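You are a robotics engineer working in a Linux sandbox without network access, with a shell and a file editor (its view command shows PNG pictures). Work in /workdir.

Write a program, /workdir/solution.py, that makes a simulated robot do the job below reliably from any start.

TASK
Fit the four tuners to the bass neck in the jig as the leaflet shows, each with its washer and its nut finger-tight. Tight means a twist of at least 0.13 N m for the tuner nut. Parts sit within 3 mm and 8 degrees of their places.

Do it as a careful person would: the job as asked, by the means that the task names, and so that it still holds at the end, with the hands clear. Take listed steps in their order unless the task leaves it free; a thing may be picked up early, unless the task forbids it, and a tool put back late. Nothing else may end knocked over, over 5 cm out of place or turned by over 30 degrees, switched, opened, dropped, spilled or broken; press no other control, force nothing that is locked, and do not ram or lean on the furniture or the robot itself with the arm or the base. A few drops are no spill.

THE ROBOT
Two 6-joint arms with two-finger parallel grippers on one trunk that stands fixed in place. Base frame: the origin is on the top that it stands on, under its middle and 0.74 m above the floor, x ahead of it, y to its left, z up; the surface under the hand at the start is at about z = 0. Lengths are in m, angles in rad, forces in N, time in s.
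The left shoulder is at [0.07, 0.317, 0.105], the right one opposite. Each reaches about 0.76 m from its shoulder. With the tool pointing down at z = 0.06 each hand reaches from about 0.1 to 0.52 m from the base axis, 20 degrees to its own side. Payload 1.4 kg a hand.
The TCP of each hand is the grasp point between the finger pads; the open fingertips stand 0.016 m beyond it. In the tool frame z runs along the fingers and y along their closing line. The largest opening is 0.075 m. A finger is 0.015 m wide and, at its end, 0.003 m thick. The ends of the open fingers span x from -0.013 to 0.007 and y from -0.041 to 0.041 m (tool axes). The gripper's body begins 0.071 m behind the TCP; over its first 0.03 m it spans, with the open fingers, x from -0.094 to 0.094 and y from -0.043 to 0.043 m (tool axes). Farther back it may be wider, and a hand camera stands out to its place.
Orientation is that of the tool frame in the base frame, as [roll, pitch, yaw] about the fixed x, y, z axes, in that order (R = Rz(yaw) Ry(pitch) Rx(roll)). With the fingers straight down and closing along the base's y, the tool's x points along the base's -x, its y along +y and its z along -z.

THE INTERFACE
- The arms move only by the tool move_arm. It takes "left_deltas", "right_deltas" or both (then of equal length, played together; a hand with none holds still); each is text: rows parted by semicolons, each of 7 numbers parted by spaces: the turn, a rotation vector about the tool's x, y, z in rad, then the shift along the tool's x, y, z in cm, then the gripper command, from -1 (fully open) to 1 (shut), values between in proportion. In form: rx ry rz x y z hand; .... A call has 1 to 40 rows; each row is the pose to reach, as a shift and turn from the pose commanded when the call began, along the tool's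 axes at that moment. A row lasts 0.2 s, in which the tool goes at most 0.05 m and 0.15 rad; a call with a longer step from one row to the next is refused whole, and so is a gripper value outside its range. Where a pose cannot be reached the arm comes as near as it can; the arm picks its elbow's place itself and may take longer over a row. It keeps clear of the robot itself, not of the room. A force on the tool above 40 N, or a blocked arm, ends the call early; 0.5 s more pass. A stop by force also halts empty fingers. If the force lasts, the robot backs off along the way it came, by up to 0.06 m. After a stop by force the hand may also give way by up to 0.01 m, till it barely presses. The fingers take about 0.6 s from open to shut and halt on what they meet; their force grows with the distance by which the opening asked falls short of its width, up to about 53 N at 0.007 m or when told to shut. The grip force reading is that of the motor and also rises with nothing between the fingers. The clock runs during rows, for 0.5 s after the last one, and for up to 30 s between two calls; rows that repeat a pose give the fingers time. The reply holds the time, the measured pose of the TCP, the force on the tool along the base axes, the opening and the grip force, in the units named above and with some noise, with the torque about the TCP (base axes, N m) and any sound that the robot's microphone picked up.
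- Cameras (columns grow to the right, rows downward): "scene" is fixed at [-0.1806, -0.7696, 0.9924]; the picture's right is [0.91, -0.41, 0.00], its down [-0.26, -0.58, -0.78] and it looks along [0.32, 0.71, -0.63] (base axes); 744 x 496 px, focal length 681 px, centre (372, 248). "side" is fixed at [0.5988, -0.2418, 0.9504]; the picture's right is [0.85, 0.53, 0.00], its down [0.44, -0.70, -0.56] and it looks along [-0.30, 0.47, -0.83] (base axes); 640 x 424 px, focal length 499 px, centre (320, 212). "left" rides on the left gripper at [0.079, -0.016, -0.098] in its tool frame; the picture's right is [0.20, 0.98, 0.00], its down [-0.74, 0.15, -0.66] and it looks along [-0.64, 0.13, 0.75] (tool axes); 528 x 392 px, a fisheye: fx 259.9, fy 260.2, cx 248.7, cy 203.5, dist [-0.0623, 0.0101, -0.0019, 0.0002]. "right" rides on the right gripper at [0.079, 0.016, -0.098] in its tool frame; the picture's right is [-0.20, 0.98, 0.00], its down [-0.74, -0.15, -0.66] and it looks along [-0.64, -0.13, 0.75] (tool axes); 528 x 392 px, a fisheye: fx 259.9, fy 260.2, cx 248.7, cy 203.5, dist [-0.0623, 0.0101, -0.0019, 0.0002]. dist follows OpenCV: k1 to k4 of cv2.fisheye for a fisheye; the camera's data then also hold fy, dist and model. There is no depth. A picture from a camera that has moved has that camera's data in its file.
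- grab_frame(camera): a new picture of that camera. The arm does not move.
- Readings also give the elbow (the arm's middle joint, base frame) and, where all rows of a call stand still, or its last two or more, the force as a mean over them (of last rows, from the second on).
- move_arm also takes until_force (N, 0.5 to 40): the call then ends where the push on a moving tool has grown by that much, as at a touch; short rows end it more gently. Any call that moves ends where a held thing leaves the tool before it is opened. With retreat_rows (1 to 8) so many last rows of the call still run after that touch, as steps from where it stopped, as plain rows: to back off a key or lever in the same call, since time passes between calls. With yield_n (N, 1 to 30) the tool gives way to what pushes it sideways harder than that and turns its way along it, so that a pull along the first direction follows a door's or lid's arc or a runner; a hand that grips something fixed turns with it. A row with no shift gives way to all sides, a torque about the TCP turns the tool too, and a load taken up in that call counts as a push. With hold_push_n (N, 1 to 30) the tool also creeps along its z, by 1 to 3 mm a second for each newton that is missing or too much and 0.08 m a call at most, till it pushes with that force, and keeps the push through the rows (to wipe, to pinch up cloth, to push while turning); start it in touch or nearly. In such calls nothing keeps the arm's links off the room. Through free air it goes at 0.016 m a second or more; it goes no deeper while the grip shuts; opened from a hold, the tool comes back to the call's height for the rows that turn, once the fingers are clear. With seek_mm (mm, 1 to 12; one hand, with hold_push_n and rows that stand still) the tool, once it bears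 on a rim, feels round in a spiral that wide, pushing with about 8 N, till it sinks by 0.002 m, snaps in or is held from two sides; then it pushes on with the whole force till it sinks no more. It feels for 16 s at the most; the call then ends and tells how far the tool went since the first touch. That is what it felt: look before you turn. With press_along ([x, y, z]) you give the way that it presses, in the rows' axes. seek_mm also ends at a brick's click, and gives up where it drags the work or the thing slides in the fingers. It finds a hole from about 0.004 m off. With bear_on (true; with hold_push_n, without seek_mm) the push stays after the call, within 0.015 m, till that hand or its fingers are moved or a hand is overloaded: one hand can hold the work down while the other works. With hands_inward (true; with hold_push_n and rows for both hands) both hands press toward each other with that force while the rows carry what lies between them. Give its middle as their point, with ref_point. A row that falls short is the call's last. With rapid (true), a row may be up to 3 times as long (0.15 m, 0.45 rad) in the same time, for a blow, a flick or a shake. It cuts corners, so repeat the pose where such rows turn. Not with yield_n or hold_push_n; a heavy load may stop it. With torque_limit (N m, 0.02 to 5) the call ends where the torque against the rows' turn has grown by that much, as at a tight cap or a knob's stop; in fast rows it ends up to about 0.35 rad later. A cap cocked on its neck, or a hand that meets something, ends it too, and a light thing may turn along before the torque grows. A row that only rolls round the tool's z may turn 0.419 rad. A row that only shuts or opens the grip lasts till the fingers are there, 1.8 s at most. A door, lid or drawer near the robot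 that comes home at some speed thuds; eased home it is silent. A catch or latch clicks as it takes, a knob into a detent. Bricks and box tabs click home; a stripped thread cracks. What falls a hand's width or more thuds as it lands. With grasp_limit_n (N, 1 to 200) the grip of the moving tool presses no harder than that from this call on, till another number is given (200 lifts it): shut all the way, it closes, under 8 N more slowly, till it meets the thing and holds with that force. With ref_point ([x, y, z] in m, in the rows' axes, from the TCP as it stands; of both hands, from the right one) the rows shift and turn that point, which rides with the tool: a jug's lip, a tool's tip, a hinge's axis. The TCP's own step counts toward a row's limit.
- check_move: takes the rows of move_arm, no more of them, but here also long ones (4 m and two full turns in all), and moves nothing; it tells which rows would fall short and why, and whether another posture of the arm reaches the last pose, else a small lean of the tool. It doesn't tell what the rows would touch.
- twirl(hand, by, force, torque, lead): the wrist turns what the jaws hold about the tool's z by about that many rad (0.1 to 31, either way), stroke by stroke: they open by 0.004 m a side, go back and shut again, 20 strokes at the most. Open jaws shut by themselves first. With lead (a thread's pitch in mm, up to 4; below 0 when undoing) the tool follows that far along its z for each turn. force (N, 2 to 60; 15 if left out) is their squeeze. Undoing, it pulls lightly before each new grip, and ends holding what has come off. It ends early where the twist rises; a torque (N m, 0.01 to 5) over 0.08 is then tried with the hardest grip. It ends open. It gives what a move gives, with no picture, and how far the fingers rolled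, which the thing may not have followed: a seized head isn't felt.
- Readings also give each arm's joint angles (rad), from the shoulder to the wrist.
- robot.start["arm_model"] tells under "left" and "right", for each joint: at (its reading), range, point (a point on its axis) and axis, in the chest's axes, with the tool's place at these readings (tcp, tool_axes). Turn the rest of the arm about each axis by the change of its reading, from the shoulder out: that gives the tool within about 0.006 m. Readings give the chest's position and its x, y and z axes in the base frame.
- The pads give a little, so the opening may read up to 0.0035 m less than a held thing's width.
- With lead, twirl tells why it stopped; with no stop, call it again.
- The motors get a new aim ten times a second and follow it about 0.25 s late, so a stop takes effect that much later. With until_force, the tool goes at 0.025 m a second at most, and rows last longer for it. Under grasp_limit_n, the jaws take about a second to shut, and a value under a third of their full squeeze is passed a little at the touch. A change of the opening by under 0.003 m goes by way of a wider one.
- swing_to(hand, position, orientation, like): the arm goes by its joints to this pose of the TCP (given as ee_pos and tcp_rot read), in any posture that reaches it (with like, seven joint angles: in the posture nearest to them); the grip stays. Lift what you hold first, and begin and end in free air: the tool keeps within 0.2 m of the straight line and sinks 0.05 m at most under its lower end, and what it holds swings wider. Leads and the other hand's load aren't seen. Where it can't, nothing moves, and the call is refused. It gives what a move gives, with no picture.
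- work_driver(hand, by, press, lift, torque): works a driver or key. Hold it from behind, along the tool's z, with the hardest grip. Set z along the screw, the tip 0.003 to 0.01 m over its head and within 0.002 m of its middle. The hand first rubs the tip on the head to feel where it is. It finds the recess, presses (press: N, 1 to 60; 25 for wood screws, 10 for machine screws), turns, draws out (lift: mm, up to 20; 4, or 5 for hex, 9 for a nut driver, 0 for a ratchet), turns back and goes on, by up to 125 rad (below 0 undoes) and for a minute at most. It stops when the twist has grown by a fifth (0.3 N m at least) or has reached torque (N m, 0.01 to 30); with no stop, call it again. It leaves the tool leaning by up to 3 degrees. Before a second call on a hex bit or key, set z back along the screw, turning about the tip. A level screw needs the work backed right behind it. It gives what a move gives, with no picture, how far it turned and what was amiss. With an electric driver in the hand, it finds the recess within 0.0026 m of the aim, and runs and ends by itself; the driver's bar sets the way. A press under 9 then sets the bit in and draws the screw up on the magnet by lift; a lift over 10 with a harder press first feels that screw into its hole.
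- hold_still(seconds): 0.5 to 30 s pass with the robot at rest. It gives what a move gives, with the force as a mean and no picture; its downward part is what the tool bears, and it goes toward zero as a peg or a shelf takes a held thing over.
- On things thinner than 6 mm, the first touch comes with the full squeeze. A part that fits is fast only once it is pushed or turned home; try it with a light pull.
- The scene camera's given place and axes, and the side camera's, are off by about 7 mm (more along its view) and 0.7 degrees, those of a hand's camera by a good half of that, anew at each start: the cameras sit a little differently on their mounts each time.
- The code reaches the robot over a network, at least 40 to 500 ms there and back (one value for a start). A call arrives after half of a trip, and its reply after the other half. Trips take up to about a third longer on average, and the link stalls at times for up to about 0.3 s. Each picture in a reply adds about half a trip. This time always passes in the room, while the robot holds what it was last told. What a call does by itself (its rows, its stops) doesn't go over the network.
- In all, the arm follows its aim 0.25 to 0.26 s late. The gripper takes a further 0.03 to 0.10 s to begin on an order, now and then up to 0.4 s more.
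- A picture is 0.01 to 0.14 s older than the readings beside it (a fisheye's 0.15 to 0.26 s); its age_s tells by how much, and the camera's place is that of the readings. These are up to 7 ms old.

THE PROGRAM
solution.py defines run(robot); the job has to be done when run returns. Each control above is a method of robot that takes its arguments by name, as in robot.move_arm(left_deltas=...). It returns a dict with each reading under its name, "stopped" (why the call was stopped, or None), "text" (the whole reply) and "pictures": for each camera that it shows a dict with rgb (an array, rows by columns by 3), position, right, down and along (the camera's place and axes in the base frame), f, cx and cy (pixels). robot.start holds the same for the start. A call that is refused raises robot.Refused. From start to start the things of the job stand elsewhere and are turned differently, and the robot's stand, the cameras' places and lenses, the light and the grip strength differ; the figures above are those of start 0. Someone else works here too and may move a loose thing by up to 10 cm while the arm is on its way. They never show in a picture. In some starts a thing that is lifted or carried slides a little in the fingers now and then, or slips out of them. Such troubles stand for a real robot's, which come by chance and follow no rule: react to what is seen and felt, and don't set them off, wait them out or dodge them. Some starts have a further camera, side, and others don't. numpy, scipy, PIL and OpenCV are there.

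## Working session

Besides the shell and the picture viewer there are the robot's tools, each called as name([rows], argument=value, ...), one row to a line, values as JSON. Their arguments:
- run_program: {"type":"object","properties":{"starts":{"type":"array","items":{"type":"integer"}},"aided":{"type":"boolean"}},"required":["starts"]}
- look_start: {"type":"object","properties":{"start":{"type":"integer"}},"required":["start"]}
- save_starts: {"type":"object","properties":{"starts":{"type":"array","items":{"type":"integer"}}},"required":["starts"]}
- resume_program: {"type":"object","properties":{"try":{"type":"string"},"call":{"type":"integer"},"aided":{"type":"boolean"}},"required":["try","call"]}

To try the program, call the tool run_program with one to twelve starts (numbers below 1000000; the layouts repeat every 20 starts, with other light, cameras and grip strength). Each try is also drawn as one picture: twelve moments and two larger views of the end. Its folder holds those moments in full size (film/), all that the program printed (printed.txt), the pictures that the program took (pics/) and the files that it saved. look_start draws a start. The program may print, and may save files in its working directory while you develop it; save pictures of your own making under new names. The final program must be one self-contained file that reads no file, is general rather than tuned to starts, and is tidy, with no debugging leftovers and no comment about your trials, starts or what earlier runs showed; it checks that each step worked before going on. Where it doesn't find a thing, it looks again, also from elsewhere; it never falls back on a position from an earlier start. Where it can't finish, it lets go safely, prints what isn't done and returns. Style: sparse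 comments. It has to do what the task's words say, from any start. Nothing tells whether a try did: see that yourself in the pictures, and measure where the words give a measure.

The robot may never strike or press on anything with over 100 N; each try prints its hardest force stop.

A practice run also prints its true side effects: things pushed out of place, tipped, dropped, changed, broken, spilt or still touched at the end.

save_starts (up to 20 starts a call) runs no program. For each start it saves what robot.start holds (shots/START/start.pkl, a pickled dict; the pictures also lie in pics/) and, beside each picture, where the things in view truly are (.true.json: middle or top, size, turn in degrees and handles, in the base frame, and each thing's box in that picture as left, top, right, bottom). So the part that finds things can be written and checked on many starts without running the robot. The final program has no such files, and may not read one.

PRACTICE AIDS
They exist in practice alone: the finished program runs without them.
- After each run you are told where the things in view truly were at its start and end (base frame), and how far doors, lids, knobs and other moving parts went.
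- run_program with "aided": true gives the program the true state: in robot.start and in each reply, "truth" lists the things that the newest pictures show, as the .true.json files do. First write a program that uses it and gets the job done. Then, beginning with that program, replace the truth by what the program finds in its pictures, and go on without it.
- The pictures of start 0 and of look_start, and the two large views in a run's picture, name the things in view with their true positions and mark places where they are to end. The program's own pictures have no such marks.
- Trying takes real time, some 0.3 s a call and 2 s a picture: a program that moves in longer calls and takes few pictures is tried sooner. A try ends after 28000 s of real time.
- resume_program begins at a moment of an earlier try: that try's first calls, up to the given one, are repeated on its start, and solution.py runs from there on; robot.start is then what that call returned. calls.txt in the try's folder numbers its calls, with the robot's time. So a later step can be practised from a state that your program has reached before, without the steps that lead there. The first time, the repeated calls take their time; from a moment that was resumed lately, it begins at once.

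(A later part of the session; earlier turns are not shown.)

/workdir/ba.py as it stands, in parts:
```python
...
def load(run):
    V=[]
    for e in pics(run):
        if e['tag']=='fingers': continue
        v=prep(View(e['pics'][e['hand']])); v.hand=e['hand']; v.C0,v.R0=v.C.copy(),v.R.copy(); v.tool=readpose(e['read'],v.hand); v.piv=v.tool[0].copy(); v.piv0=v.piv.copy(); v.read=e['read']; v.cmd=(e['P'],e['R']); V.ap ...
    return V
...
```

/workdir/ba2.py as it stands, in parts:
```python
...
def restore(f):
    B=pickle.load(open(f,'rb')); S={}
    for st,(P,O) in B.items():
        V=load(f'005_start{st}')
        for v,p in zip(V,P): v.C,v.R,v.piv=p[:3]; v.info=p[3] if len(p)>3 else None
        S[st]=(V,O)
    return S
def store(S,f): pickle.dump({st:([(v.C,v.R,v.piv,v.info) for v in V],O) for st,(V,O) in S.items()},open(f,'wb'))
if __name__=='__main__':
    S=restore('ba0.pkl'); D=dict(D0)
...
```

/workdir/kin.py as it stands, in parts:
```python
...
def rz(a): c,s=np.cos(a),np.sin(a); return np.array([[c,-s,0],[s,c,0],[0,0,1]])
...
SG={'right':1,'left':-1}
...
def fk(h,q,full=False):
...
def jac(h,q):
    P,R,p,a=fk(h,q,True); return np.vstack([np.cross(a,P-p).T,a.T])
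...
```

```bash
cd /workdir; cat > err.py <<'EOF'
from ba2 import *
S=restore('ba1.pkl'); Q={}
for st,(V,O) in S.items():
    for h in SG:
        U=[v for v in V if v.hand==h]
        mR=Rot.from_matrix([v.tool[1].T@v.R0 for v in U]).mean().as_matrix(); mp=np.median([v.tool[1].T@(v.C0-v.tool[0]) for v in U],0)
        for v in U:
            R=v.R0@mR.T; P=v.C0-R@mp
            Q.setdefault((st,h),[]).append(dict(q=ik(h,P,R),qc=ik(h,*v.cmd),C=v.C,R=v.R,piv=v.piv,info=v.info,mp=mp,mR=mR,dp=v.piv-v.piv0,dr=Rot.from_matrix(v.R@v.R0.T).as_rotvec(),Rt=R,f=v.read[h+'_force']))
pickle.dump(Q,open('Q.pkl','wb'))
for k in ((7,'right'),(17,'left')):
    for e in Q[k]:
        sd=np.sqrt(np.diag(np.linalg.inv(e['info']+np.eye(6))))
        print(np.round(e['q'],2),np.round(1000*e['dp'],1),np.round(np.degrees(e['dr']),1),np.round(np.degrees(e['Rt'].T@e['dr']),1),round(1000*sd[:3].max(),1))
EOF
python3 err.py
```

```text
[0.5  0.09 1.97 1.06 1.56 0.5 ] [-3.9 -3.2 -2.9] [-3.3  0.7  2.5] [ 3.3  0.8 -2.6] 0.2
[0.54 0.09 2.05 1.   1.57 0.2 ] [-3.5 -5.3 -2.4] [-3.2  0.6  2.4] [ 2.8  1.7 -2.4] 0.2
[ 0.58  0.14  1.92  1.07  1.57 -0.45] [-1.1 -7.5 -1.3] [-3.2  0.6  2.5] [ 1.   3.1 -2.5] 0.1
[ 0.81  0.12  1.99  1.02  1.57 -0.75] [ 3.9 -9.2 -1.8] [-3.4 -0.   2.5] [ 0.1  3.4 -2.6] 0.1
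[ 0.9   0.07  1.96  1.11  1.57 -1.27] [ 7.6 -8.6 -2.2] [-3.6 -0.   2.5] [-2.   2.9 -2.5] 0.1
[ 0.73 -0.04  1.88  1.29  1.57 -1.03] [ 2.7 -6.8 -1.2] [-3.3  0.3  2.9] [-0.9  3.1 -2.9] 0.3
[0.61 0.11 1.61 1.42 1.57 0.07] [-2.9 -3.9 -1.3] [-3.2  0.2  2.8] [ 2.7  1.8 -2.8] 0.4
[0.43 0.03 1.85 1.26 1.57 0.77] [-5.6 -0.5 -3.4] [-3.3  0.9  2.8] [ 3.4 -0.3 -2.8] 0.3
[ 0.3  -0.08  2.12  1.11  1.58  1.34] [-5.5  2.5 -5.3] [-3.2  1.5  2.8] [ 2.9 -2.  -2.8] 0.2
[ 0.28 -0.09  2.21  1.    1.57  1.16] [-6.   2.2 -5. ] [-3.2  1.5  2.7] [ 3.1 -1.5 -2.7] 0.1
[0.47 0.26 1.8  1.38 1.42 0.45] [-2.6 -1.9  0.3] [-2.1  0.5  2.9] [ 3.   0.5 -2.1] 0.3
[ 0.54 -0.11  2.02  0.91  1.68  0.36] [-3.7 -4.7 -6.7] [-4.3  0.7  1.8] [ 3.3  1.4 -3. ] 0.2
[0.79 0.31 1.65 1.16 1.58 0.27] [ 1.4 -6.4 -2.5] [-3.8 -0.3  2.4] [ 3.4  1.7 -2.5] 0.2
[0.7  0.6  1.29 1.25 1.57 0.69] [-0.7 -2.9 -4. ] [-3.9  0.1  2.8] [ 3.9  0.2 -2.9] 0.1
[ 0.78  0.69  1.19  1.26  1.57 -0.26] [ 3.5 -7.6 -2.3] [-3.7 -0.1  2.4] [ 2.   3.1 -2.4] 0.2
[ 0.88  0.72  0.94  1.48  1.57 -0.85] [ 7.6  3.9 -1.7] [-3.7 -0.3  2.5] [-0.3  3.7 -2.5] 0.4
[ 1.05  0.49  1.4   1.27  1.57 -0.86] [10.1  4.1 -3.2] [-3.9 -0.9  2.7] [-0.4  4.1 -2.6] 0.4
[0.93 0.47 1.2  1.46 1.57 0.04] [ 2.6 -4.4 -2.9] [-3.8 -0.8  2.9] [ 3.   2.5 -2.9] 0.4
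[0.63 0.57 1.01 1.49 1.57 0.62] [-1.7 -1.7 -3.2] [-4.   0.1  2.7] [ 3.8  0.3 -2.9] 0.2
[ 0.59  0.86  0.8   1.44  1.57 -0.98] [ 1.4 -6.7 -1.7] [-3.4  0.9  2.7] [-1.   3.3 -2.9] 0.2
[ 0.39  0.76  1.01  1.38  1.58 -1.  ] [-0.4 -5.9 -1.3] [-2.7  1.8  2.7] [-1.2  3.  -2.7] 0.2
[0.19 0.79 0.99 1.35 1.58 0.01] [-5.8 -1.  -1.3] [-2.2  1.7  2.8] [ 1.9  2.1 -2.9] 0.3
[0.1  0.68 1.19 1.28 1.57 1.14] [-5.3  4.2 -4.6] [-2.2  2.1  3. ] [ 3.  -0.9 -3. ] 0.2
[0.23 0.66 0.97 1.49 1.57 0.24] [-4.9 -2.  -2. ] [-2.5  1.8  2.5] [ 2.5  1.8 -2.5] 0.6
[ 0.47  0.48  1.12  1.49  1.57 -0.04] [-3.3 -4.8 -1.6] [-3.1  0.9  2.4] [ 2.2  2.3 -2.5] 0.5
[0.46 0.1  1.75 1.31 1.57 0.45] [-5.3 -1.6 -2.5] [-3.2  0.9  2.8] [ 3.2  0.9 -2.8] 0.3
[ 0.3   0.34  1.84  0.95  1.57 -0.22] [-5.7 -3.1 -1. ] [-2.7  1.4  2.7] [ 1.6  2.6 -2.7] 0.3
[ 0.3   0.35  1.85  0.92  1.57 -0.22] [-5.9 -3.7 -0.1] [-2.6  1.5  2.6] [ 1.4  2.6 -2.6] 0.3
[ 0.8  -0.15  2.36  0.92  1.56  0.27] [-0.9 -6.9 -3.4] [-3.7 -0.4  2.7] [ 3.4  1.6 -2.7] 0.4
[ 0.81 -0.14  2.38  0.91  1.58  0.29] [ 1.5 -5.2  0.8] [-3.2 -1.1  2.9] [ 3.3  0.7 -2.9] 0.4
[0.08 0.34 1.6  1.22 1.57 0.08] [-0.1 10.3  3.6] [-0.4 -2.3  1.4] [ 0.4 -2.3 -1.4] 1.0
[ 0.25  0.23  1.53  1.39  1.57 -0.61] [2.6 9.  3.5] [-0.8 -2.4  1.3] [-1.3 -2.2 -1.3] 0.8
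[-0.02  0.17  1.8   1.18  1.57  1.01] [-1.7  6.7  3.4] [-0.2 -3.   1.2] [ 2.7 -1.4 -1.2] 1.4
[ 0.12 -0.04  2.05  1.14  1.57  0.13] [-0.5 10.6  4. ] [-0.5 -2.3  1.2] [ 0.5 -2.3 -1.2] 1.0
[ 0.53 -0.1   1.92  1.34  1.57 -1.02] [1.5 5.4 2.9] [-1.4 -2.5  1.3] [-2.5 -1.4 -1.3] 1.0
[ 0.48 -0.15  2.17  1.12  1.57 -1.26] [1.8 4.7 3.1] [-1.3 -2.6  1. ] [-2.8 -0.8 -1. ] 0.6
[0.18 0.74 0.96 1.43 1.57 0.17] [1.1 7.1 2.7] [-0.5 -1.9  0.9] [ 0.5 -1.9 -0.9] 0.6
[ 0.33  0.63  1.03  1.46  1.57 -0.88] [3.5 7.7 2.9] [-0.8 -2.3  1.3] [-1.9 -1.6 -1.3] 0.3
[ 0.46  0.66  1.15  1.32  1.57 -1.28] [4.  5.5 2.8] [-1.1 -2.4  1.3] [-2.6 -0.7 -1.3] 0.2
[ 0.59  0.82  0.82  1.46  1.57 -0.99] [2.8 3.9 2.1] [-1.2 -2.1  1.2] [-2.1 -1.2 -1.2] 0.2
[ 0.63  0.59  1.25  1.31  1.57 -0.07] [0.1 4.3 0.7] [-1.1 -2.   1.2] [-0.4 -2.2 -1.2] 0.2
[ 0.83  0.6   1.19  1.35  1.57 -0.9 ] [0.5 0.8 1.6] [-1.5 -2.   1.3] [-2.2 -1.1 -1.3] 0.2
[0.71 0.58 1.24 1.33 1.57 0.7 ] [-4.   1.   0.7] [-1.3 -1.8  0.8] [ 1.3 -1.8 -0.8] 0.2
[ 0.89  0.41  1.51  1.23  1.57 -0.15] [-2.   1.8  0.2] [-1.3 -1.7  1.3] [-0.8 -2.  -1.3] 0.3
[0.76 0.26 1.46 1.44 1.57 0.05] [-3.2  1.7  1.9] [-1.3 -1.9  0.8] [-0.2 -2.3 -0.8] 0.5
[ 1.09  0.59  1.07  1.48  1.57 -0.65] [-2.8 -1.4 -0.2] [-1.6 -1.6  1.3] [-1.8 -1.3 -1.3] 0.3
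[ 1.15  0.87  0.8   1.47  1.57 -0.42] [-3.2 -1.3 -2.4] [-1.5 -1.4  1.2] [-1.4 -1.5 -1.2] 0.2
[1.03 0.76 0.97 1.4  1.57 1.02] [-8.1 -1.3 -1. ] [-1.5 -1.2  0.8] [ 1.5 -1.3 -0.8] 0.2
[ 1.11  0.64  1.15  1.04  1.43 -0.43] [-2.9 -0.2 -0.2] [-1.3 -1.1  1.1] [-1.4 -1.3 -0.7] 0.2
[ 0.64 -0.06  2.01  1.19  1.57  0.62] [-4.5  4.   2.8] [-1.4 -1.8  0.8] [ 1.4 -1.9 -0.8] 1.0
[0.06 0.35 1.43 1.36 1.58 0.07] [0.7 9.4 3.5] [-0.5 -2.3  1. ] [ 0.5 -2.2 -1. ] 1.1
```

```bash
cd /workdir; cat > err2.py <<'EOF'
from kin import *; import pickle
Q=pickle.load(open('Q.pkl','rb'))
def sk(p): return np.array([[0,-p[2],p[1]],[p[2],0,-p[0]],[-p[1],p[0],0]])
def feats(h,e):
    q=e['q']; P,R,p,a=fk(h,q,True); J=jac(h,q); Z=np.zeros((3,3)); A=rz(SG[h]*q[0]); I=np.eye(3)
    r=lambda X: (A.T@(X-p[0]))[0]
    F={}
    F['mount']=np.block([[R,Z],[Z,R]])*[4e-3,4e-3,4e-3,.05,.05,.05]
    F['gauge']=np.block([[I,-sk(P-p[0])],[Z,I]])[:,[0,1,5]]*[.01,.01,.02]
    F['tiltb']=np.block([[I,-sk(P-p[0])],[Z,I]])[:,2:5]*.01
    F['off']=J*.05
    F['arm']=np.block([[A,Z],[Z,A]])*[.01,.01,.01,.05,.05,.05]
    F['armrot']=np.block([[Z],[A]])*.05
    F['baserot']=np.block([[Z],[I]])*.05
    Wm=Rot.from_matrix(R).as_matrix()@rz(SG[h]*q[5]).T
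    F['wristrot']=np.block([[Z],[Wm]])*.05
    F['wristpos']=np.block([[Wm],[Z]])*.01
    F['lash']=J*np.tanh((e['qc']-q)/.004)*.005
    F['grav']=J[:,1:4]*[(r(p[2])+2*r(p[4]))/3-.02,r(p[4])-r(p[2]),r(P)-r(p[3])]*.05
    F['lin']=J*(q-[.5,.3,1.5,1.2,1.57,0])*.01
    F['sin']=np.c_[J*np.sin(q),J*np.cos(q)]*.01
    return F
def fit(names,show=False):
    tot=[]
    for (st,h),E in Q.items():
        if (st,h)==(16,'left'): continue
        rows=[]
        for e in E[:26]:
            F=feats(h,e); X=np.hstack([F[n] for n in names]); y=np.r_[e['dp'],e['dr']]
            C=np.linalg.inv(e['info']+np.eye(6))*4+np.diag(np.repeat([.0003,.001],3)**2)
            rows.append((X,y,np.linalg.cholesky(np.linalg.inv(C)).T,np.sqrt(np.diag(C))[:3].max()))
        w=np.ones(len(rows))
        for it in range(8):
            A=np.vstack([L@X*k for (X,y,L,_),k in zip(rows,w)]); b=np.concatenate([L@y*k for (X,y,L,_),k in zip(rows,w)])
            x=np.linalg.solve(A.T@A+np.eye(A.shape[1]),A.T@b); c=np.array([np.linalg.norm(L@(y-X@x)) for X,y,L,_ in rows]); w=1/np.sqrt(1+(c/5)**2)
        res=np.array([y-X@x for X,y,L,s in rows if s<.001]); tot.append(res)
        if show:
            F=feats(h,E[0]); at=0; print(st,h,np.median(c).round(1))
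            for n in names: k=F[n].shape[1]; print('    ',n,x[at:at+k].round(2)); at+=k
    t=np.vstack(tot); print(names,(1.48*np.median(abs(t),0)*np.r_[[1000]*3,[57.3]*3]).round(2))
if __name__=='__main__':
    b=['mount','gauge']
    for n in (['off'],['armrot'],['arm'],['wristrot'],['wristrot','wristpos'],['off','armrot'],['off','wristrot'],['off','baserot'],['off','lash'],['off','lash','grav'],['off','lash','grav','wristpos'],['off','lash','grav','wristrot'],['off','lash','grav','armrot'],['off','lash','grav','wristrot','lin'],['off','lash','grav','wristrot','sin','tiltb']): fit(b+n)
EOF
python3 err2.py
```

```text
['mount', 'gauge', 'off'] [0.88 0.72 0.96 0.27 0.33 0.26]
['mount', 'gauge', 'armrot'] [1.73 1.67 1.24 0.34 0.2  0.28]
['mount', 'gauge', 'arm'] [0.86 1.15 1.21 0.29 0.2  0.27]
['mount', 'gauge', 'wristrot'] [1.72 1.66 1.25 0.31 0.17 0.27]
['mount', 'gauge', 'wristrot', 'wristpos'] [0.91 1.17 1.18 0.3  0.19 0.27]
['mount', 'gauge', 'off', 'armrot'] [0.84 0.66 0.95 0.19 0.28 0.28]
['mount', 'gauge', 'off', 'wristrot'] [0.82 0.72 0.92 0.2  0.3  0.26]
['mount', 'gauge', 'off', 'baserot'] [0.75 0.75 0.97 0.15 0.27 0.27]
['mount', 'gauge', 'off', 'lash'] [0.75 0.66 0.88 0.26 0.29 0.1 ]
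['mount', 'gauge', 'off', 'lash', 'grav'] [0.65 0.75 0.83 0.27 0.24 0.1 ]
['mount', 'gauge', 'off', 'lash', 'grav', 'wristpos'] [0.59 0.69 0.83 0.23 0.29 0.1 ]
['mount', 'gauge', 'off', 'lash', 'grav', 'wristrot'] [0.55 0.73 0.78 0.22 0.26 0.1 ]
['mount', 'gauge', 'off', 'lash', 'grav', 'armrot'] [0.57 0.73 0.79 0.21 0.24 0.1 ]
['mount', 'gauge', 'off', 'lash', 'grav', 'wristrot', 'lin'] [0.56 0.72 0.83 0.23 0.28 0.13]
['mount', 'gauge', 'off', 'lash', 'grav', 'wristrot', 'sin', 'tiltb'] [0.24 0.36 0.29 0.08 0.09 0.08]
```

```bash
cd /workdir; ls; cat kin.py dev.py
```

```text
Q.pkl
__pycache__
ba.py
ba0.pkl
ba1.pkl
ba2.py
cam.py
dev.py
dims.pkl
edges.py
err.py
err2.py
fake.py
kin.py
models.py
pics
runs
sheet.py
shots
solution.py
start0
tmp
v
import numpy as np
from scipy.spatial.transform import Rotation as Rot
np.set_printoptions(precision=4, suppress=True, linewidth=160)
def rx(a): c,s=np.cos(a),np.sin(a); return np.array([[1,0,0],[0,c,-s],[0,s,c]])
def ry(a): c,s=np.cos(a),np.sin(a); return np.array([[c,0,s],[0,1,0],[-s,0,c]])
def rz(a): c,s=np.cos(a),np.sin(a); return np.array([[c,-s,0],[s,c,0],[0,0,1]])
FLIP=np.diag([-1.,1,-1]); UP=.264; FORE=np.array([.245,0,.06]); WR=.074; TCP=np.array([.044,0,.1663])
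SG={'right':1,'left':-1}
LO=np.array([-2.583,-1.536,.035,-1.536,.035,-2.059]); HI=np.array([3.019,2.059,3.054,1.536,3.107,2.059])
def fk(h,q,full=False):
    s=SG[h]; R=rz(s*q[0]); p0=np.array([.06,-.3*s,.105]); p1=p0+R@[.02,0,0]; y=R[:,1]
    R=R@ry(q[1]); p2=p1+R@[0,0,UP]
    R=R@ry(q[2]-np.pi/2); p3=p2+R@FORE
    R=R@ry(q[3]-np.pi/2); p4=p3+R@[0,0,-WR]; a4=-s*R[:,0]
    R=R@rx(-s*(q[4]-np.pi/2)); a5=-s*R[:,2]
    R=R@rz(-s*q[5])@FLIP; P=p4+R@TCP
    if full: return P,R,np.array([p0,p1,p2,p3,p4,p4]),np.array([[0,0,s],y,y,y,a4,a5])
    return P,R
def ik(h,P,R):
    s=SG[h]; W=P-R@TCP-[.06,-.3*s,.105]; yaw=np.arctan2(W[1],W[0])
    M=rz(-yaw)@R@FLIP
    pitch=np.arctan2(M[0,2],M[2,2]); side=-np.arcsin(M[1,2]); roll=np.arctan2(M[1,0],M[1,1])
    r=np.hypot(W[0],W[1])-.02+WR*np.sin(pitch); z=W[2]+WR*np.cos(pitch); L=np.linalg.norm(FORE); d=np.hypot(r,z)
    c=(d*d-UP*UP-L*L)/(2*UP*L)
    if abs(c)>=1: return None
    bend=np.arccos(c); q2=np.arctan2(r,z)-np.arctan2(L*np.sin(bend),UP+L*c); q3=bend+np.arctan2(FORE[2],FORE[0])
    return np.array([s*yaw,q2,q3,pitch+np.pi-q2-q3,np.pi/2-s*side,-s*roll])
def ok(h,P,R,m=.03):
    q=ik(h,np.array(P,float),R)
    return q is not None and (q>LO+m).all() and (q<HI-m).all() and q[2]>.45
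def jac(h,q):
    P,R,p,a=fk(h,q,True); return np.vstack([np.cross(a,P-p).T,a.T])
def readpose(r,h): return np.array(r[h+'_ee_pos']),Rot.from_euler('xyz',r[h+'_tcp_rot']).as_matrix()
def lean(h,P,R,m=.04):
    d=np.array(P[:2])-[.06,-.3*SG[h]]; ax=np.array([d[1],-d[0],0])/np.linalg.norm(d)
    for a in np.arange(0,.9,.03):
        Q=Rot.from_rotvec(ax*a).as_matrix()@R
        if ok(h,P,Q,m): return Q
import numpy as np, time, os, pickle, sys
from scipy.spatial.transform import Rotation as Rot
np.set_printoptions(precision=4, suppress=True, linewidth=160)
from kin import *
def down(yaw=0., pitch=0., roll=0.):
    """yaw: heading of the camera's view; pitch>0: fingers lean ahead"""
    return Rot.from_euler('z',yaw).as_matrix()@Rot.from_euler('y',-pitch).as_matrix()@Rot.from_euler('x',roll).as_matrix()@np.diag([-1.,1,-1])
class Bot:
    def __init__(s, robot):
        s.r=robot; s.last=robot.start; s.log=[]; s.g={'left':-1,'right':-1}
        s.P={h:s.pos(h) for h in s.g}; s.R={h:s.rot(h) for h in s.g}
    def pos(s,h): return np.array(s.last[h+'_ee_pos'])
    def rot(s,h): return Rot.from_euler('xyz',s.last[h+'_tcp_rot']).as_matrix()
    def rec(s,kind,h,r,**k):
        if 'time_s' in r: s.last=r
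        s.log.append(dict(kind=kind,hand=h,P=s.P[h].copy() if h in s.P else None,R=s.R[h].copy() if h in s.P else None,read={a:b for a,b in s.last.items() if a not in('pictures','arm_model')},pics=r['pictures'],truth=r.get('truth'),**k))
        if r['stopped']: print('STOP',r['stopped'])
        return r
    def swing(s,h,P,R):
        r=s.r.swing_to(hand=h,position=list(map(float,P)),orientation=list(map(float,Rot.from_matrix(R).as_euler('xyz'))))
        s.P[h]=np.array(P,float); s.R[h]=R
        return s.rec('swing',h,r)
    def rows(s,h,poses,g=None,**k):
        if g is not None: s.g[h]=g
        t=[]
        for P,R in poses:
            assert ok(h,P,R,.005),(h,P,ik(h,np.array(P),R))
            t.append(' '.join('%.5f'%x for x in [*Rot.from_matrix(s.R[h].T@R).as_rotvec(),*(100*s.R[h].T@(np.array(P)-s.P[h])),s.g[h]]))
        r=s.r.move_arm(**{h+'_deltas':';'.join(t)},**k)
        s.P[h]=np.array(poses[-1][0],float); s.R[h]=poses[-1][1]
        s.rec('move',h,r,kw=k,poses=poses)
        if r['stopped'] or 'out of reach' in r['text']: s.P[h]=s.pos(h); s.R[h]=s.rot(h); print('RESET',r['stopped'])
        return r
    def q(s,h): return ik(h,s.pos(h),s.rot(h))
    def qc(s,h): return ik(h,s.P[h],s.R[h])
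    def go(s,h,P,R,zs=.1,hold=2):
        P=np.array(P,float); a=s.P[h].copy(); a[2]=max(a[2],min(zs,a[2]+.06)); c=P.copy(); c[2]=max(c[2],zs)
        way=[s.qc(h),ik(h,a,lean(h,a,s.R[h])),ik(h,c,lean(h,c,R)),ik(h,P,R)]; way=[w for w in way if w is not None]; poses=[]
        for u,v in zip(way,way[1:]):
            (p0,r0),(p1,r1)=fk(h,u),fk(h,v)
            n=int(np.ceil(max(np.linalg.norm(p1-p0)/.035,np.abs(v-u).sum()/.3,np.abs(v-u)[[0,4,5]].sum()/.14+abs((v-u)[1:4].sum())/.14)))
            poses+=[fk(h,u+(v-u)*i/n) for i in range(1,n+1)]
        poses+=[poses[-1]]*hold
        for i in range(0,len(poses),40): r=s.rows(h,poses[i:i+40])
        return r
    def move(s,h,P=None,R=None,g=None,step=.04,turn=.14,hold=0,**k):
        P=s.P[h] if P is None else np.array(P,float); R=s.R[h] if R is None else R
        w=Rot.from_matrix(s.R[h].T@R).as_rotvec()
        n=int(max(1,np.ceil(np.linalg.norm(P-s.P[h])/step),np.ceil(np.linalg.norm(w)/turn)))
        poses=[(s.P[h]+(P-s.P[h])*i/n, s.R[h]@Rot.from_rotvec(w*i/n).as_matrix()) for i in range(1,n+1)]
        return s.rows(h,poses+[poses[-1]]*hold,g,**k)
    def pic(s,cam,tag=''):
        return s.rec('pic',cam,s.r.grab_frame(camera=cam),tag=tag)['pictures'][cam]
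    def save(s): pickle.dump(s.log,open('log.pkl','wb'))
    def err(s,h): return np.r_[1000*(s.pos(h)-s.P[h]),np.degrees(Rot.from_matrix(s.rot(h)@s.R[h].T).as_rotvec())]
```

```bash
cd /workdir; cat cam.py edges.py models.py sheet.py fake.py
```

```text
import numpy as np, cv2
from kin import *
class View:
    def __init__(s,pic):
        s.rgb=pic['rgb']; s.C=np.array(pic['position'],float); R=np.c_[pic['right'],pic['down'],pic['along']]
        u,_,vt=np.linalg.svd(R); s.R=u@vt
        s.f=np.array([pic['f'],pic.get('fy',pic['f'])]); s.c=np.array([pic['cx'],pic['cy']]); s.k=pic.get('dist'); 
    def proj_cam(s,X):
        if s.k is None: return X[...,:2]/np.maximum(X[...,2:],1e-6)*s.f+s.c-.5
        r=np.hypot(X[...,0],X[...,1])+1e-12; t=np.arctan2(r,X[...,2]); t2=t*t; k=s.k
        return X[...,:2]*(t*(1+t2*(k[0]+t2*(k[1]+t2*(k[2]+t2*k[3]))))/r)[...,None]*s.f+s.c
    def proj(s,X): return s.proj_cam((np.asarray(X)-s.C)@s.R)
    def ray_cam(s,uv):
        d=(np.asarray(uv,float)-s.c)/s.f
        if s.k is None:
            v=np.concatenate([d+.5/s.f,np.ones_like(d[...,:1])],-1); return v/np.linalg.norm(v,axis=-1,keepdims=True)
        td=np.hypot(d[...,0],d[...,1])+1e-12; t=td.copy(); k=s.k
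        for _ in range(8):
            t2=t*t; t=td/(1+t2*(k[0]+t2*(k[1]+t2*(k[2]+t2*k[3]))))
        return np.concatenate([d*(np.sin(t)/td)[...,None],np.cos(t)[...,None]],-1)
    def hit(s,uv,z):
        d=s.ray_cam(uv)@s.R.T; return s.C+d*((z-s.C[2])/d[...,2])[...,None]
    def top(s,x0,x1,y0,y1,z,res,img=None):
        X,Y=np.meshgrid(np.arange(x0,x1,res),np.arange(y0,y1,res),indexing='ij')
        uv=s.proj(np.stack([X,Y,np.full_like(X,z)],-1)).astype(np.float32)
        return cv2.remap(s.rgb if img is None else img,uv[...,0],uv[...,1],cv2.INTER_CUBIC)
import numpy as np, cv2
from cam import *
TABLE,BRIGHT,DARK,WOOD=0,1,2,3
def prep(v,width=None,tool=None):
    a=v.rgb.astype(np.float32); b=cv2.GaussianBlur(a,(0,0),.7)
    v.lum=b.mean(2); v.green=np.log((b[...,1]+4)/(b[...,0]+4))
    top=v.green[v.lum>30]; top=top[top>.12]; v.g0=float(np.median(top)) if len(top)>500 else .25
    v.img=np.dstack([b,v.green]).astype(np.float32)
    dark=((v.lum<np.median(v.lum[v.green>v.g0-.05])*.42)&(v.green>v.g0-.45)&(v.green<v.g0-.1))|(v.lum<8)
    dark=cv2.morphologyEx(dark.astype(np.uint8),cv2.MORPH_CLOSE,np.ones((3,3)))
    dark=cv2.morphologyEx(dark,cv2.MORPH_OPEN,np.ones((5,5)))
    n,lab=cv2.connectedComponents(dark); keep=np.unique(np.r_[lab[-1],lab[0,:20],lab[0,-20:],lab[300]]); m=np.isin(lab,keep[keep>0])
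    v.block=cv2.dilate(m.astype(np.uint8),np.ones((9,9)))
    return v
def line(a,b,kind,side=0,n=None,out=None,trim=.1,w=1.):
    """rows: point, tangent, outward, kind, side, weight.  side>0: seen from outside only, side<0: from inside only"""
    a,b=np.array(a,float),np.array(b,float); L=np.linalg.norm(b-a); t=(b-a)/L
    o=np.array([t[1],-t[0],0]) if out is None else np.array(out,float)
    s=trim+(1-2*trim)*(np.arange(n)+.5)/n
    return np.c_[a+s[:,None]*(b-a),np.tile(np.r_[t,o,kind,side,w],(n,1))]
def poly(pts,z,kind,side,ns,trim=.1,w=1.):
    return np.vstack([line([*pts[i],z],[*pts[(i+1)%len(pts)],z],kind,side,n,trim=trim,w=w) for i,n in enumerate(ns) if n])
def circle(x,y,z,r,kind,n,side=0,w=1.):
    a=np.arange(n)*2*np.pi/n; c,s,o=np.cos(a),np.sin(a),np.zeros(n)
    return np.c_[x+r*c,y+r*s,o+z,-s,c,o,c,s,o,o+kind,o+side,o+w]
def sample(img,uv):
    uv=uv.astype(np.float32); sh=uv.shape[:-1]; uv=uv.reshape(len(uv),-1,2)
    return cv2.remap(img,uv[...,0],uv[...,1],cv2.INTER_LINEAR).reshape(*sh,-1)
def measure(v,M,R,t,reach):
    """edge points of model M at pose R,t -> index, normal, pixel, weight"""
    X=M[:,:3]@R.T+t; T=M[:,3:6]@R.T; O=M[:,6:9]@R.T; d=v.C-X; dist=np.linalg.norm(d,axis=1); face=(O*d).sum(1)/dist
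    uv=v.proj(X); H,W=v.lum.shape
    good=np.where(M[:,10]>0,face>.12,np.where(M[:,10]<0,face<-.03,True))&(uv>4).all(1)&(uv<[W-5,H-5]).all(1)&(dist<.42)&(d[:,2]>.3*dist)
    i=np.flatnonzero(good); i=i[v.block[uv[i,1].astype(int),uv[i,0].astype(int)]==0]
    if len(i)==0: return i,np.zeros((0,2)),np.zeros((0,2)),np.zeros(0)
    X,uv,kind=X[i],uv[i],M[i,9]
    tg=v.proj(X+T[i]*1e-4)-uv; tg/=np.linalg.norm(tg,axis=1,keepdims=True); n=np.c_[tg[:,1],-tg[:,0]]
    n*=np.sign(((v.proj(X+O[i]*1e-4)-uv)*n).sum(1))[:,None]
    s=np.arange(-reach-2.5,reach+2.51,.5); p=uv[:,None]+s[None,:,None]*n[:,None]
    prof=sum(sample(v.img,p+k*tg[:,None]) for k in (-.8,0,.8))/3
    ins,out=prof[:,:-8],prof[:,8:]; s=s[4:-4]
    grad=prof[:,5:-3,:3]-prof[:,3:-5,:3]
    li,lo=ins[...,:3].mean(2)+6,out[...,:3].mean(2)+6; k=kind[:,None]
    score=np.select([k==TABLE,k==BRIGHT,k==DARK],[np.clip((out[...,3]-ins[...,3])/.25,0,1)*(out[...,3]>v.g0-.12),np.clip(np.log(li/lo)/.5,0,1),np.clip(np.log(lo/li)/.5,0,1)],np.clip((ins[...,3]-out[...,3])/.25,0,1))
    axis=out[...,:3]-ins[...,:3]; axis/=np.linalg.norm(axis,axis=2,keepdims=True)+1e-6
    mag=np.maximum((grad*axis).sum(2),0)
    peak=(mag[:,1:-1]>=mag[:,:-2])&(mag[:,1:-1]>mag[:,2:])
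    val=peak*(score*np.sqrt(mag))[:,1:-1]*np.exp(-.5*(s[1:-1]/(reach*.8))**2)
    j=val.argmax(1)+1; r=np.arange(len(i)); a,b,c=mag[r,j-1],mag[r,j],mag[r,j+1]
    off=s[j]+.5*np.clip(.5*(a-c)/np.minimum(a-2*b+c,-1e-6),-.5,.5)
    hit=uv+off[:,None]*n; w=score[r,j]*M[i,11]*(val.max(1)>0)*(b>3)*(score[r,j]>.35)
    w=w*(v.block[np.clip(hit[:,1].astype(int),0,H-1),np.clip(hit[:,0].astype(int),0,W-1)]==0)
    return i,n,hit,w
def lin(v,X,n,hit):
    u=v.proj(X); r=((u-hit)*n).sum(1)
    g=np.stack([((v.proj(X+e*1e-5)-u)*n).sum(1)*1e5 for e in np.eye(3)],1)
    return r,g
from edges import *
D0=dict(jh=.014,jw=.048,j0=-.075,j1=.075,av=.030,a0=.038,a1=.0465,aw=.0065,bw=.019,bh=.010,
  cv0=.405,cv1=.455,cz=.026,cw=.027,
  hu=.024,hv=.030,hs=.009,hr=.0075,hz=.014,nw=.044,n0=-.045,n1=.055,nu2=.025,nv2=.085,fz=.030,nut=.101,L=.54,fw0=.021,fw1=.027,fe=.458,fr=.0011,dr=.003,
  pw=.038,pl=.08,pz=.008,pu=-.019,wr=.0125,wz=.017,wv=.04)
def jig(d):
    globals().update(d); box=[(-jw,j0),(jw,j0),(jw,j1),(-jw,j1)]
    M=[poly(box,jh,TABLE,-1,(14,22,0,22),.04),poly(box,0,TABLE,1,(14,22,0,22),.04,.3)]
    for s in (-1,1):
        for v in (-av,av): M.append(poly([(s*a0,v-s*aw),(s*a1,v),(s*a0,v+s*aw)],jh,BRIGHT,0,(4,4,5),.15))
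        for z,side,w in ((jh,-1,1),(0,1,.3)): M.append(line([s*.024,j1,z],[s*jw,j1,z],TABLE,side,3,out=[0,1,0],w=w))
        for z,side,w in ((bh,-1,1),(0,1,.3)): M.append(line([s*bw,j1+.01,z],[s*bw,.385,z],TABLE,side,40,out=[s,0,0],trim=0,w=w))
    return np.vstack(M)
def neck(d):
    globals().update(d); M=[]
    for s in (-1,1):
        for v in (-hv,hv): M.append(circle(s*hu,v+s*hs,hz,hr,DARK,12))
        M.append(line([s*nw,n0,hz],[s*nw,n1,hz],TABLE,-1,12,out=[s,0,0]))
        M.append(line([s*nw,n1,hz],[s*nu2,nv2,hz],TABLE,-1,4,out=[s*.84,.53,0],trim=.25))
        M.append(line([s*fw0,nut,fz],[s*fw1,fe,fz],TABLE,-1,45,out=[s,0,0],trim=.02))
    M.append(line([-.022,fe,fz],[.022,fe,fz],TABLE,-1,6,out=[0,1,0]))
    f=nut+L*(1-2**(-np.arange(20)/12))
    for k in range(1,19):
        for s in (-1,1): M.append(line([-.02,f[k]+s*fr,fz+.0005],[.02,f[k]+s*fr,fz+.0005],BRIGHT,0,4,out=[0,s,0],w=.5))
    for k in (3,5,7,9,15,17): M.append(circle(0,(f[k]+f[k-1])/2,fz,dr,BRIGHT,8))
    return np.vstack(M)
def board(d):
    globals().update(d); box=[(-pw,-pl),(pw,-pl),(pw,pl),(-pw,pl)]
    M=[poly(box,pz,TABLE,-1,(10,20,10,20),.04),poly(box,0,TABLE,1,(10,20,10,20),.04,.3)]
    for k in range(4): M.append(circle(pu,(k-1.5)*wv,wz,wr,WOOD,16,side=-1))
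    return np.vstack(M)
MODELS=[jig,neck,board]
import sys,pickle,cv2,numpy as np
def pics(run,cam=None):
    L=pickle.load(open(f'runs/{run}/log.pkl','rb'))
    return [e for e in L if e['kind']=='pic' and cam in (None,e['hand'])]
def im(e): return e['pics'][e['hand']]['rgb'][...,::-1].copy()
def sheet(ims,cols,out,scale=1,labels=None):
    ims=[cv2.resize(a,None,fx=scale,fy=scale,interpolation=cv2.INTER_CUBIC) if scale!=1 else a.copy() for a in ims]
    H=max(a.shape[0] for a in ims); W=max(a.shape[1] for a in ims)
    ims=[cv2.copyMakeBorder(a,0,H-a.shape[0],0,W-a.shape[1],0) for a in ims]
    if labels:
        for a,l in zip(ims,labels): cv2.putText(a,str(l),(4,16),0,.55,(0,255,255),1)
    while len(ims)%cols: ims.append(ims[0]*0)
    cv2.imwrite(out,np.vstack([np.hstack(ims[i:i+cols]) for i in range(0,len(ims),cols)]))
import pickle, numpy as np
from kin import *
class Fake:
    def __init__(s,i=16):
        s.start=pickle.load(open(f'/workdir/shots/{i}/start.pkl','rb')); s.T={h:readpose(s.start,h) for h in SG}
    def rep(s,pics={}):
        r=dict(s.start); r['pictures']=pics
        for h,(P,R) in s.T.items(): r[h+'_ee_pos']=list(P); r[h+'_tcp_rot']=list(Rot.from_matrix(R).as_euler('xyz'))
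        return r
    def move_arm(s,**k):
        for h in SG:
            if h+'_deltas' in k:
                rows=np.array([list(map(float,x.split())) for x in k[h+'_deltas'].split(';')]); assert len(rows)<=40
                p=np.zeros(3); r=Rot.identity()
                for x in rows:
                    assert np.linalg.norm(x[3:6]-p)<=5.0001 and (r.inv()*Rot.from_rotvec(x[:3])).magnitude()<=.1501,(x,p)
                    p=x[3:6]; r=Rot.from_rotvec(x[:3])
                P,R=s.T[h]; s.T[h]=(P+R@p/100,R@r.as_matrix())
        return s.rep()
    def swing_to(s,hand,position,orientation): s.T[hand]=(np.array(position),Rot.from_euler('xyz',orientation).as_matrix()); return s.rep()
    def hold_still(s,**k): return s.rep()
    def grab_frame(s,camera): return s.rep({camera:s.start['pictures'][camera]})
```

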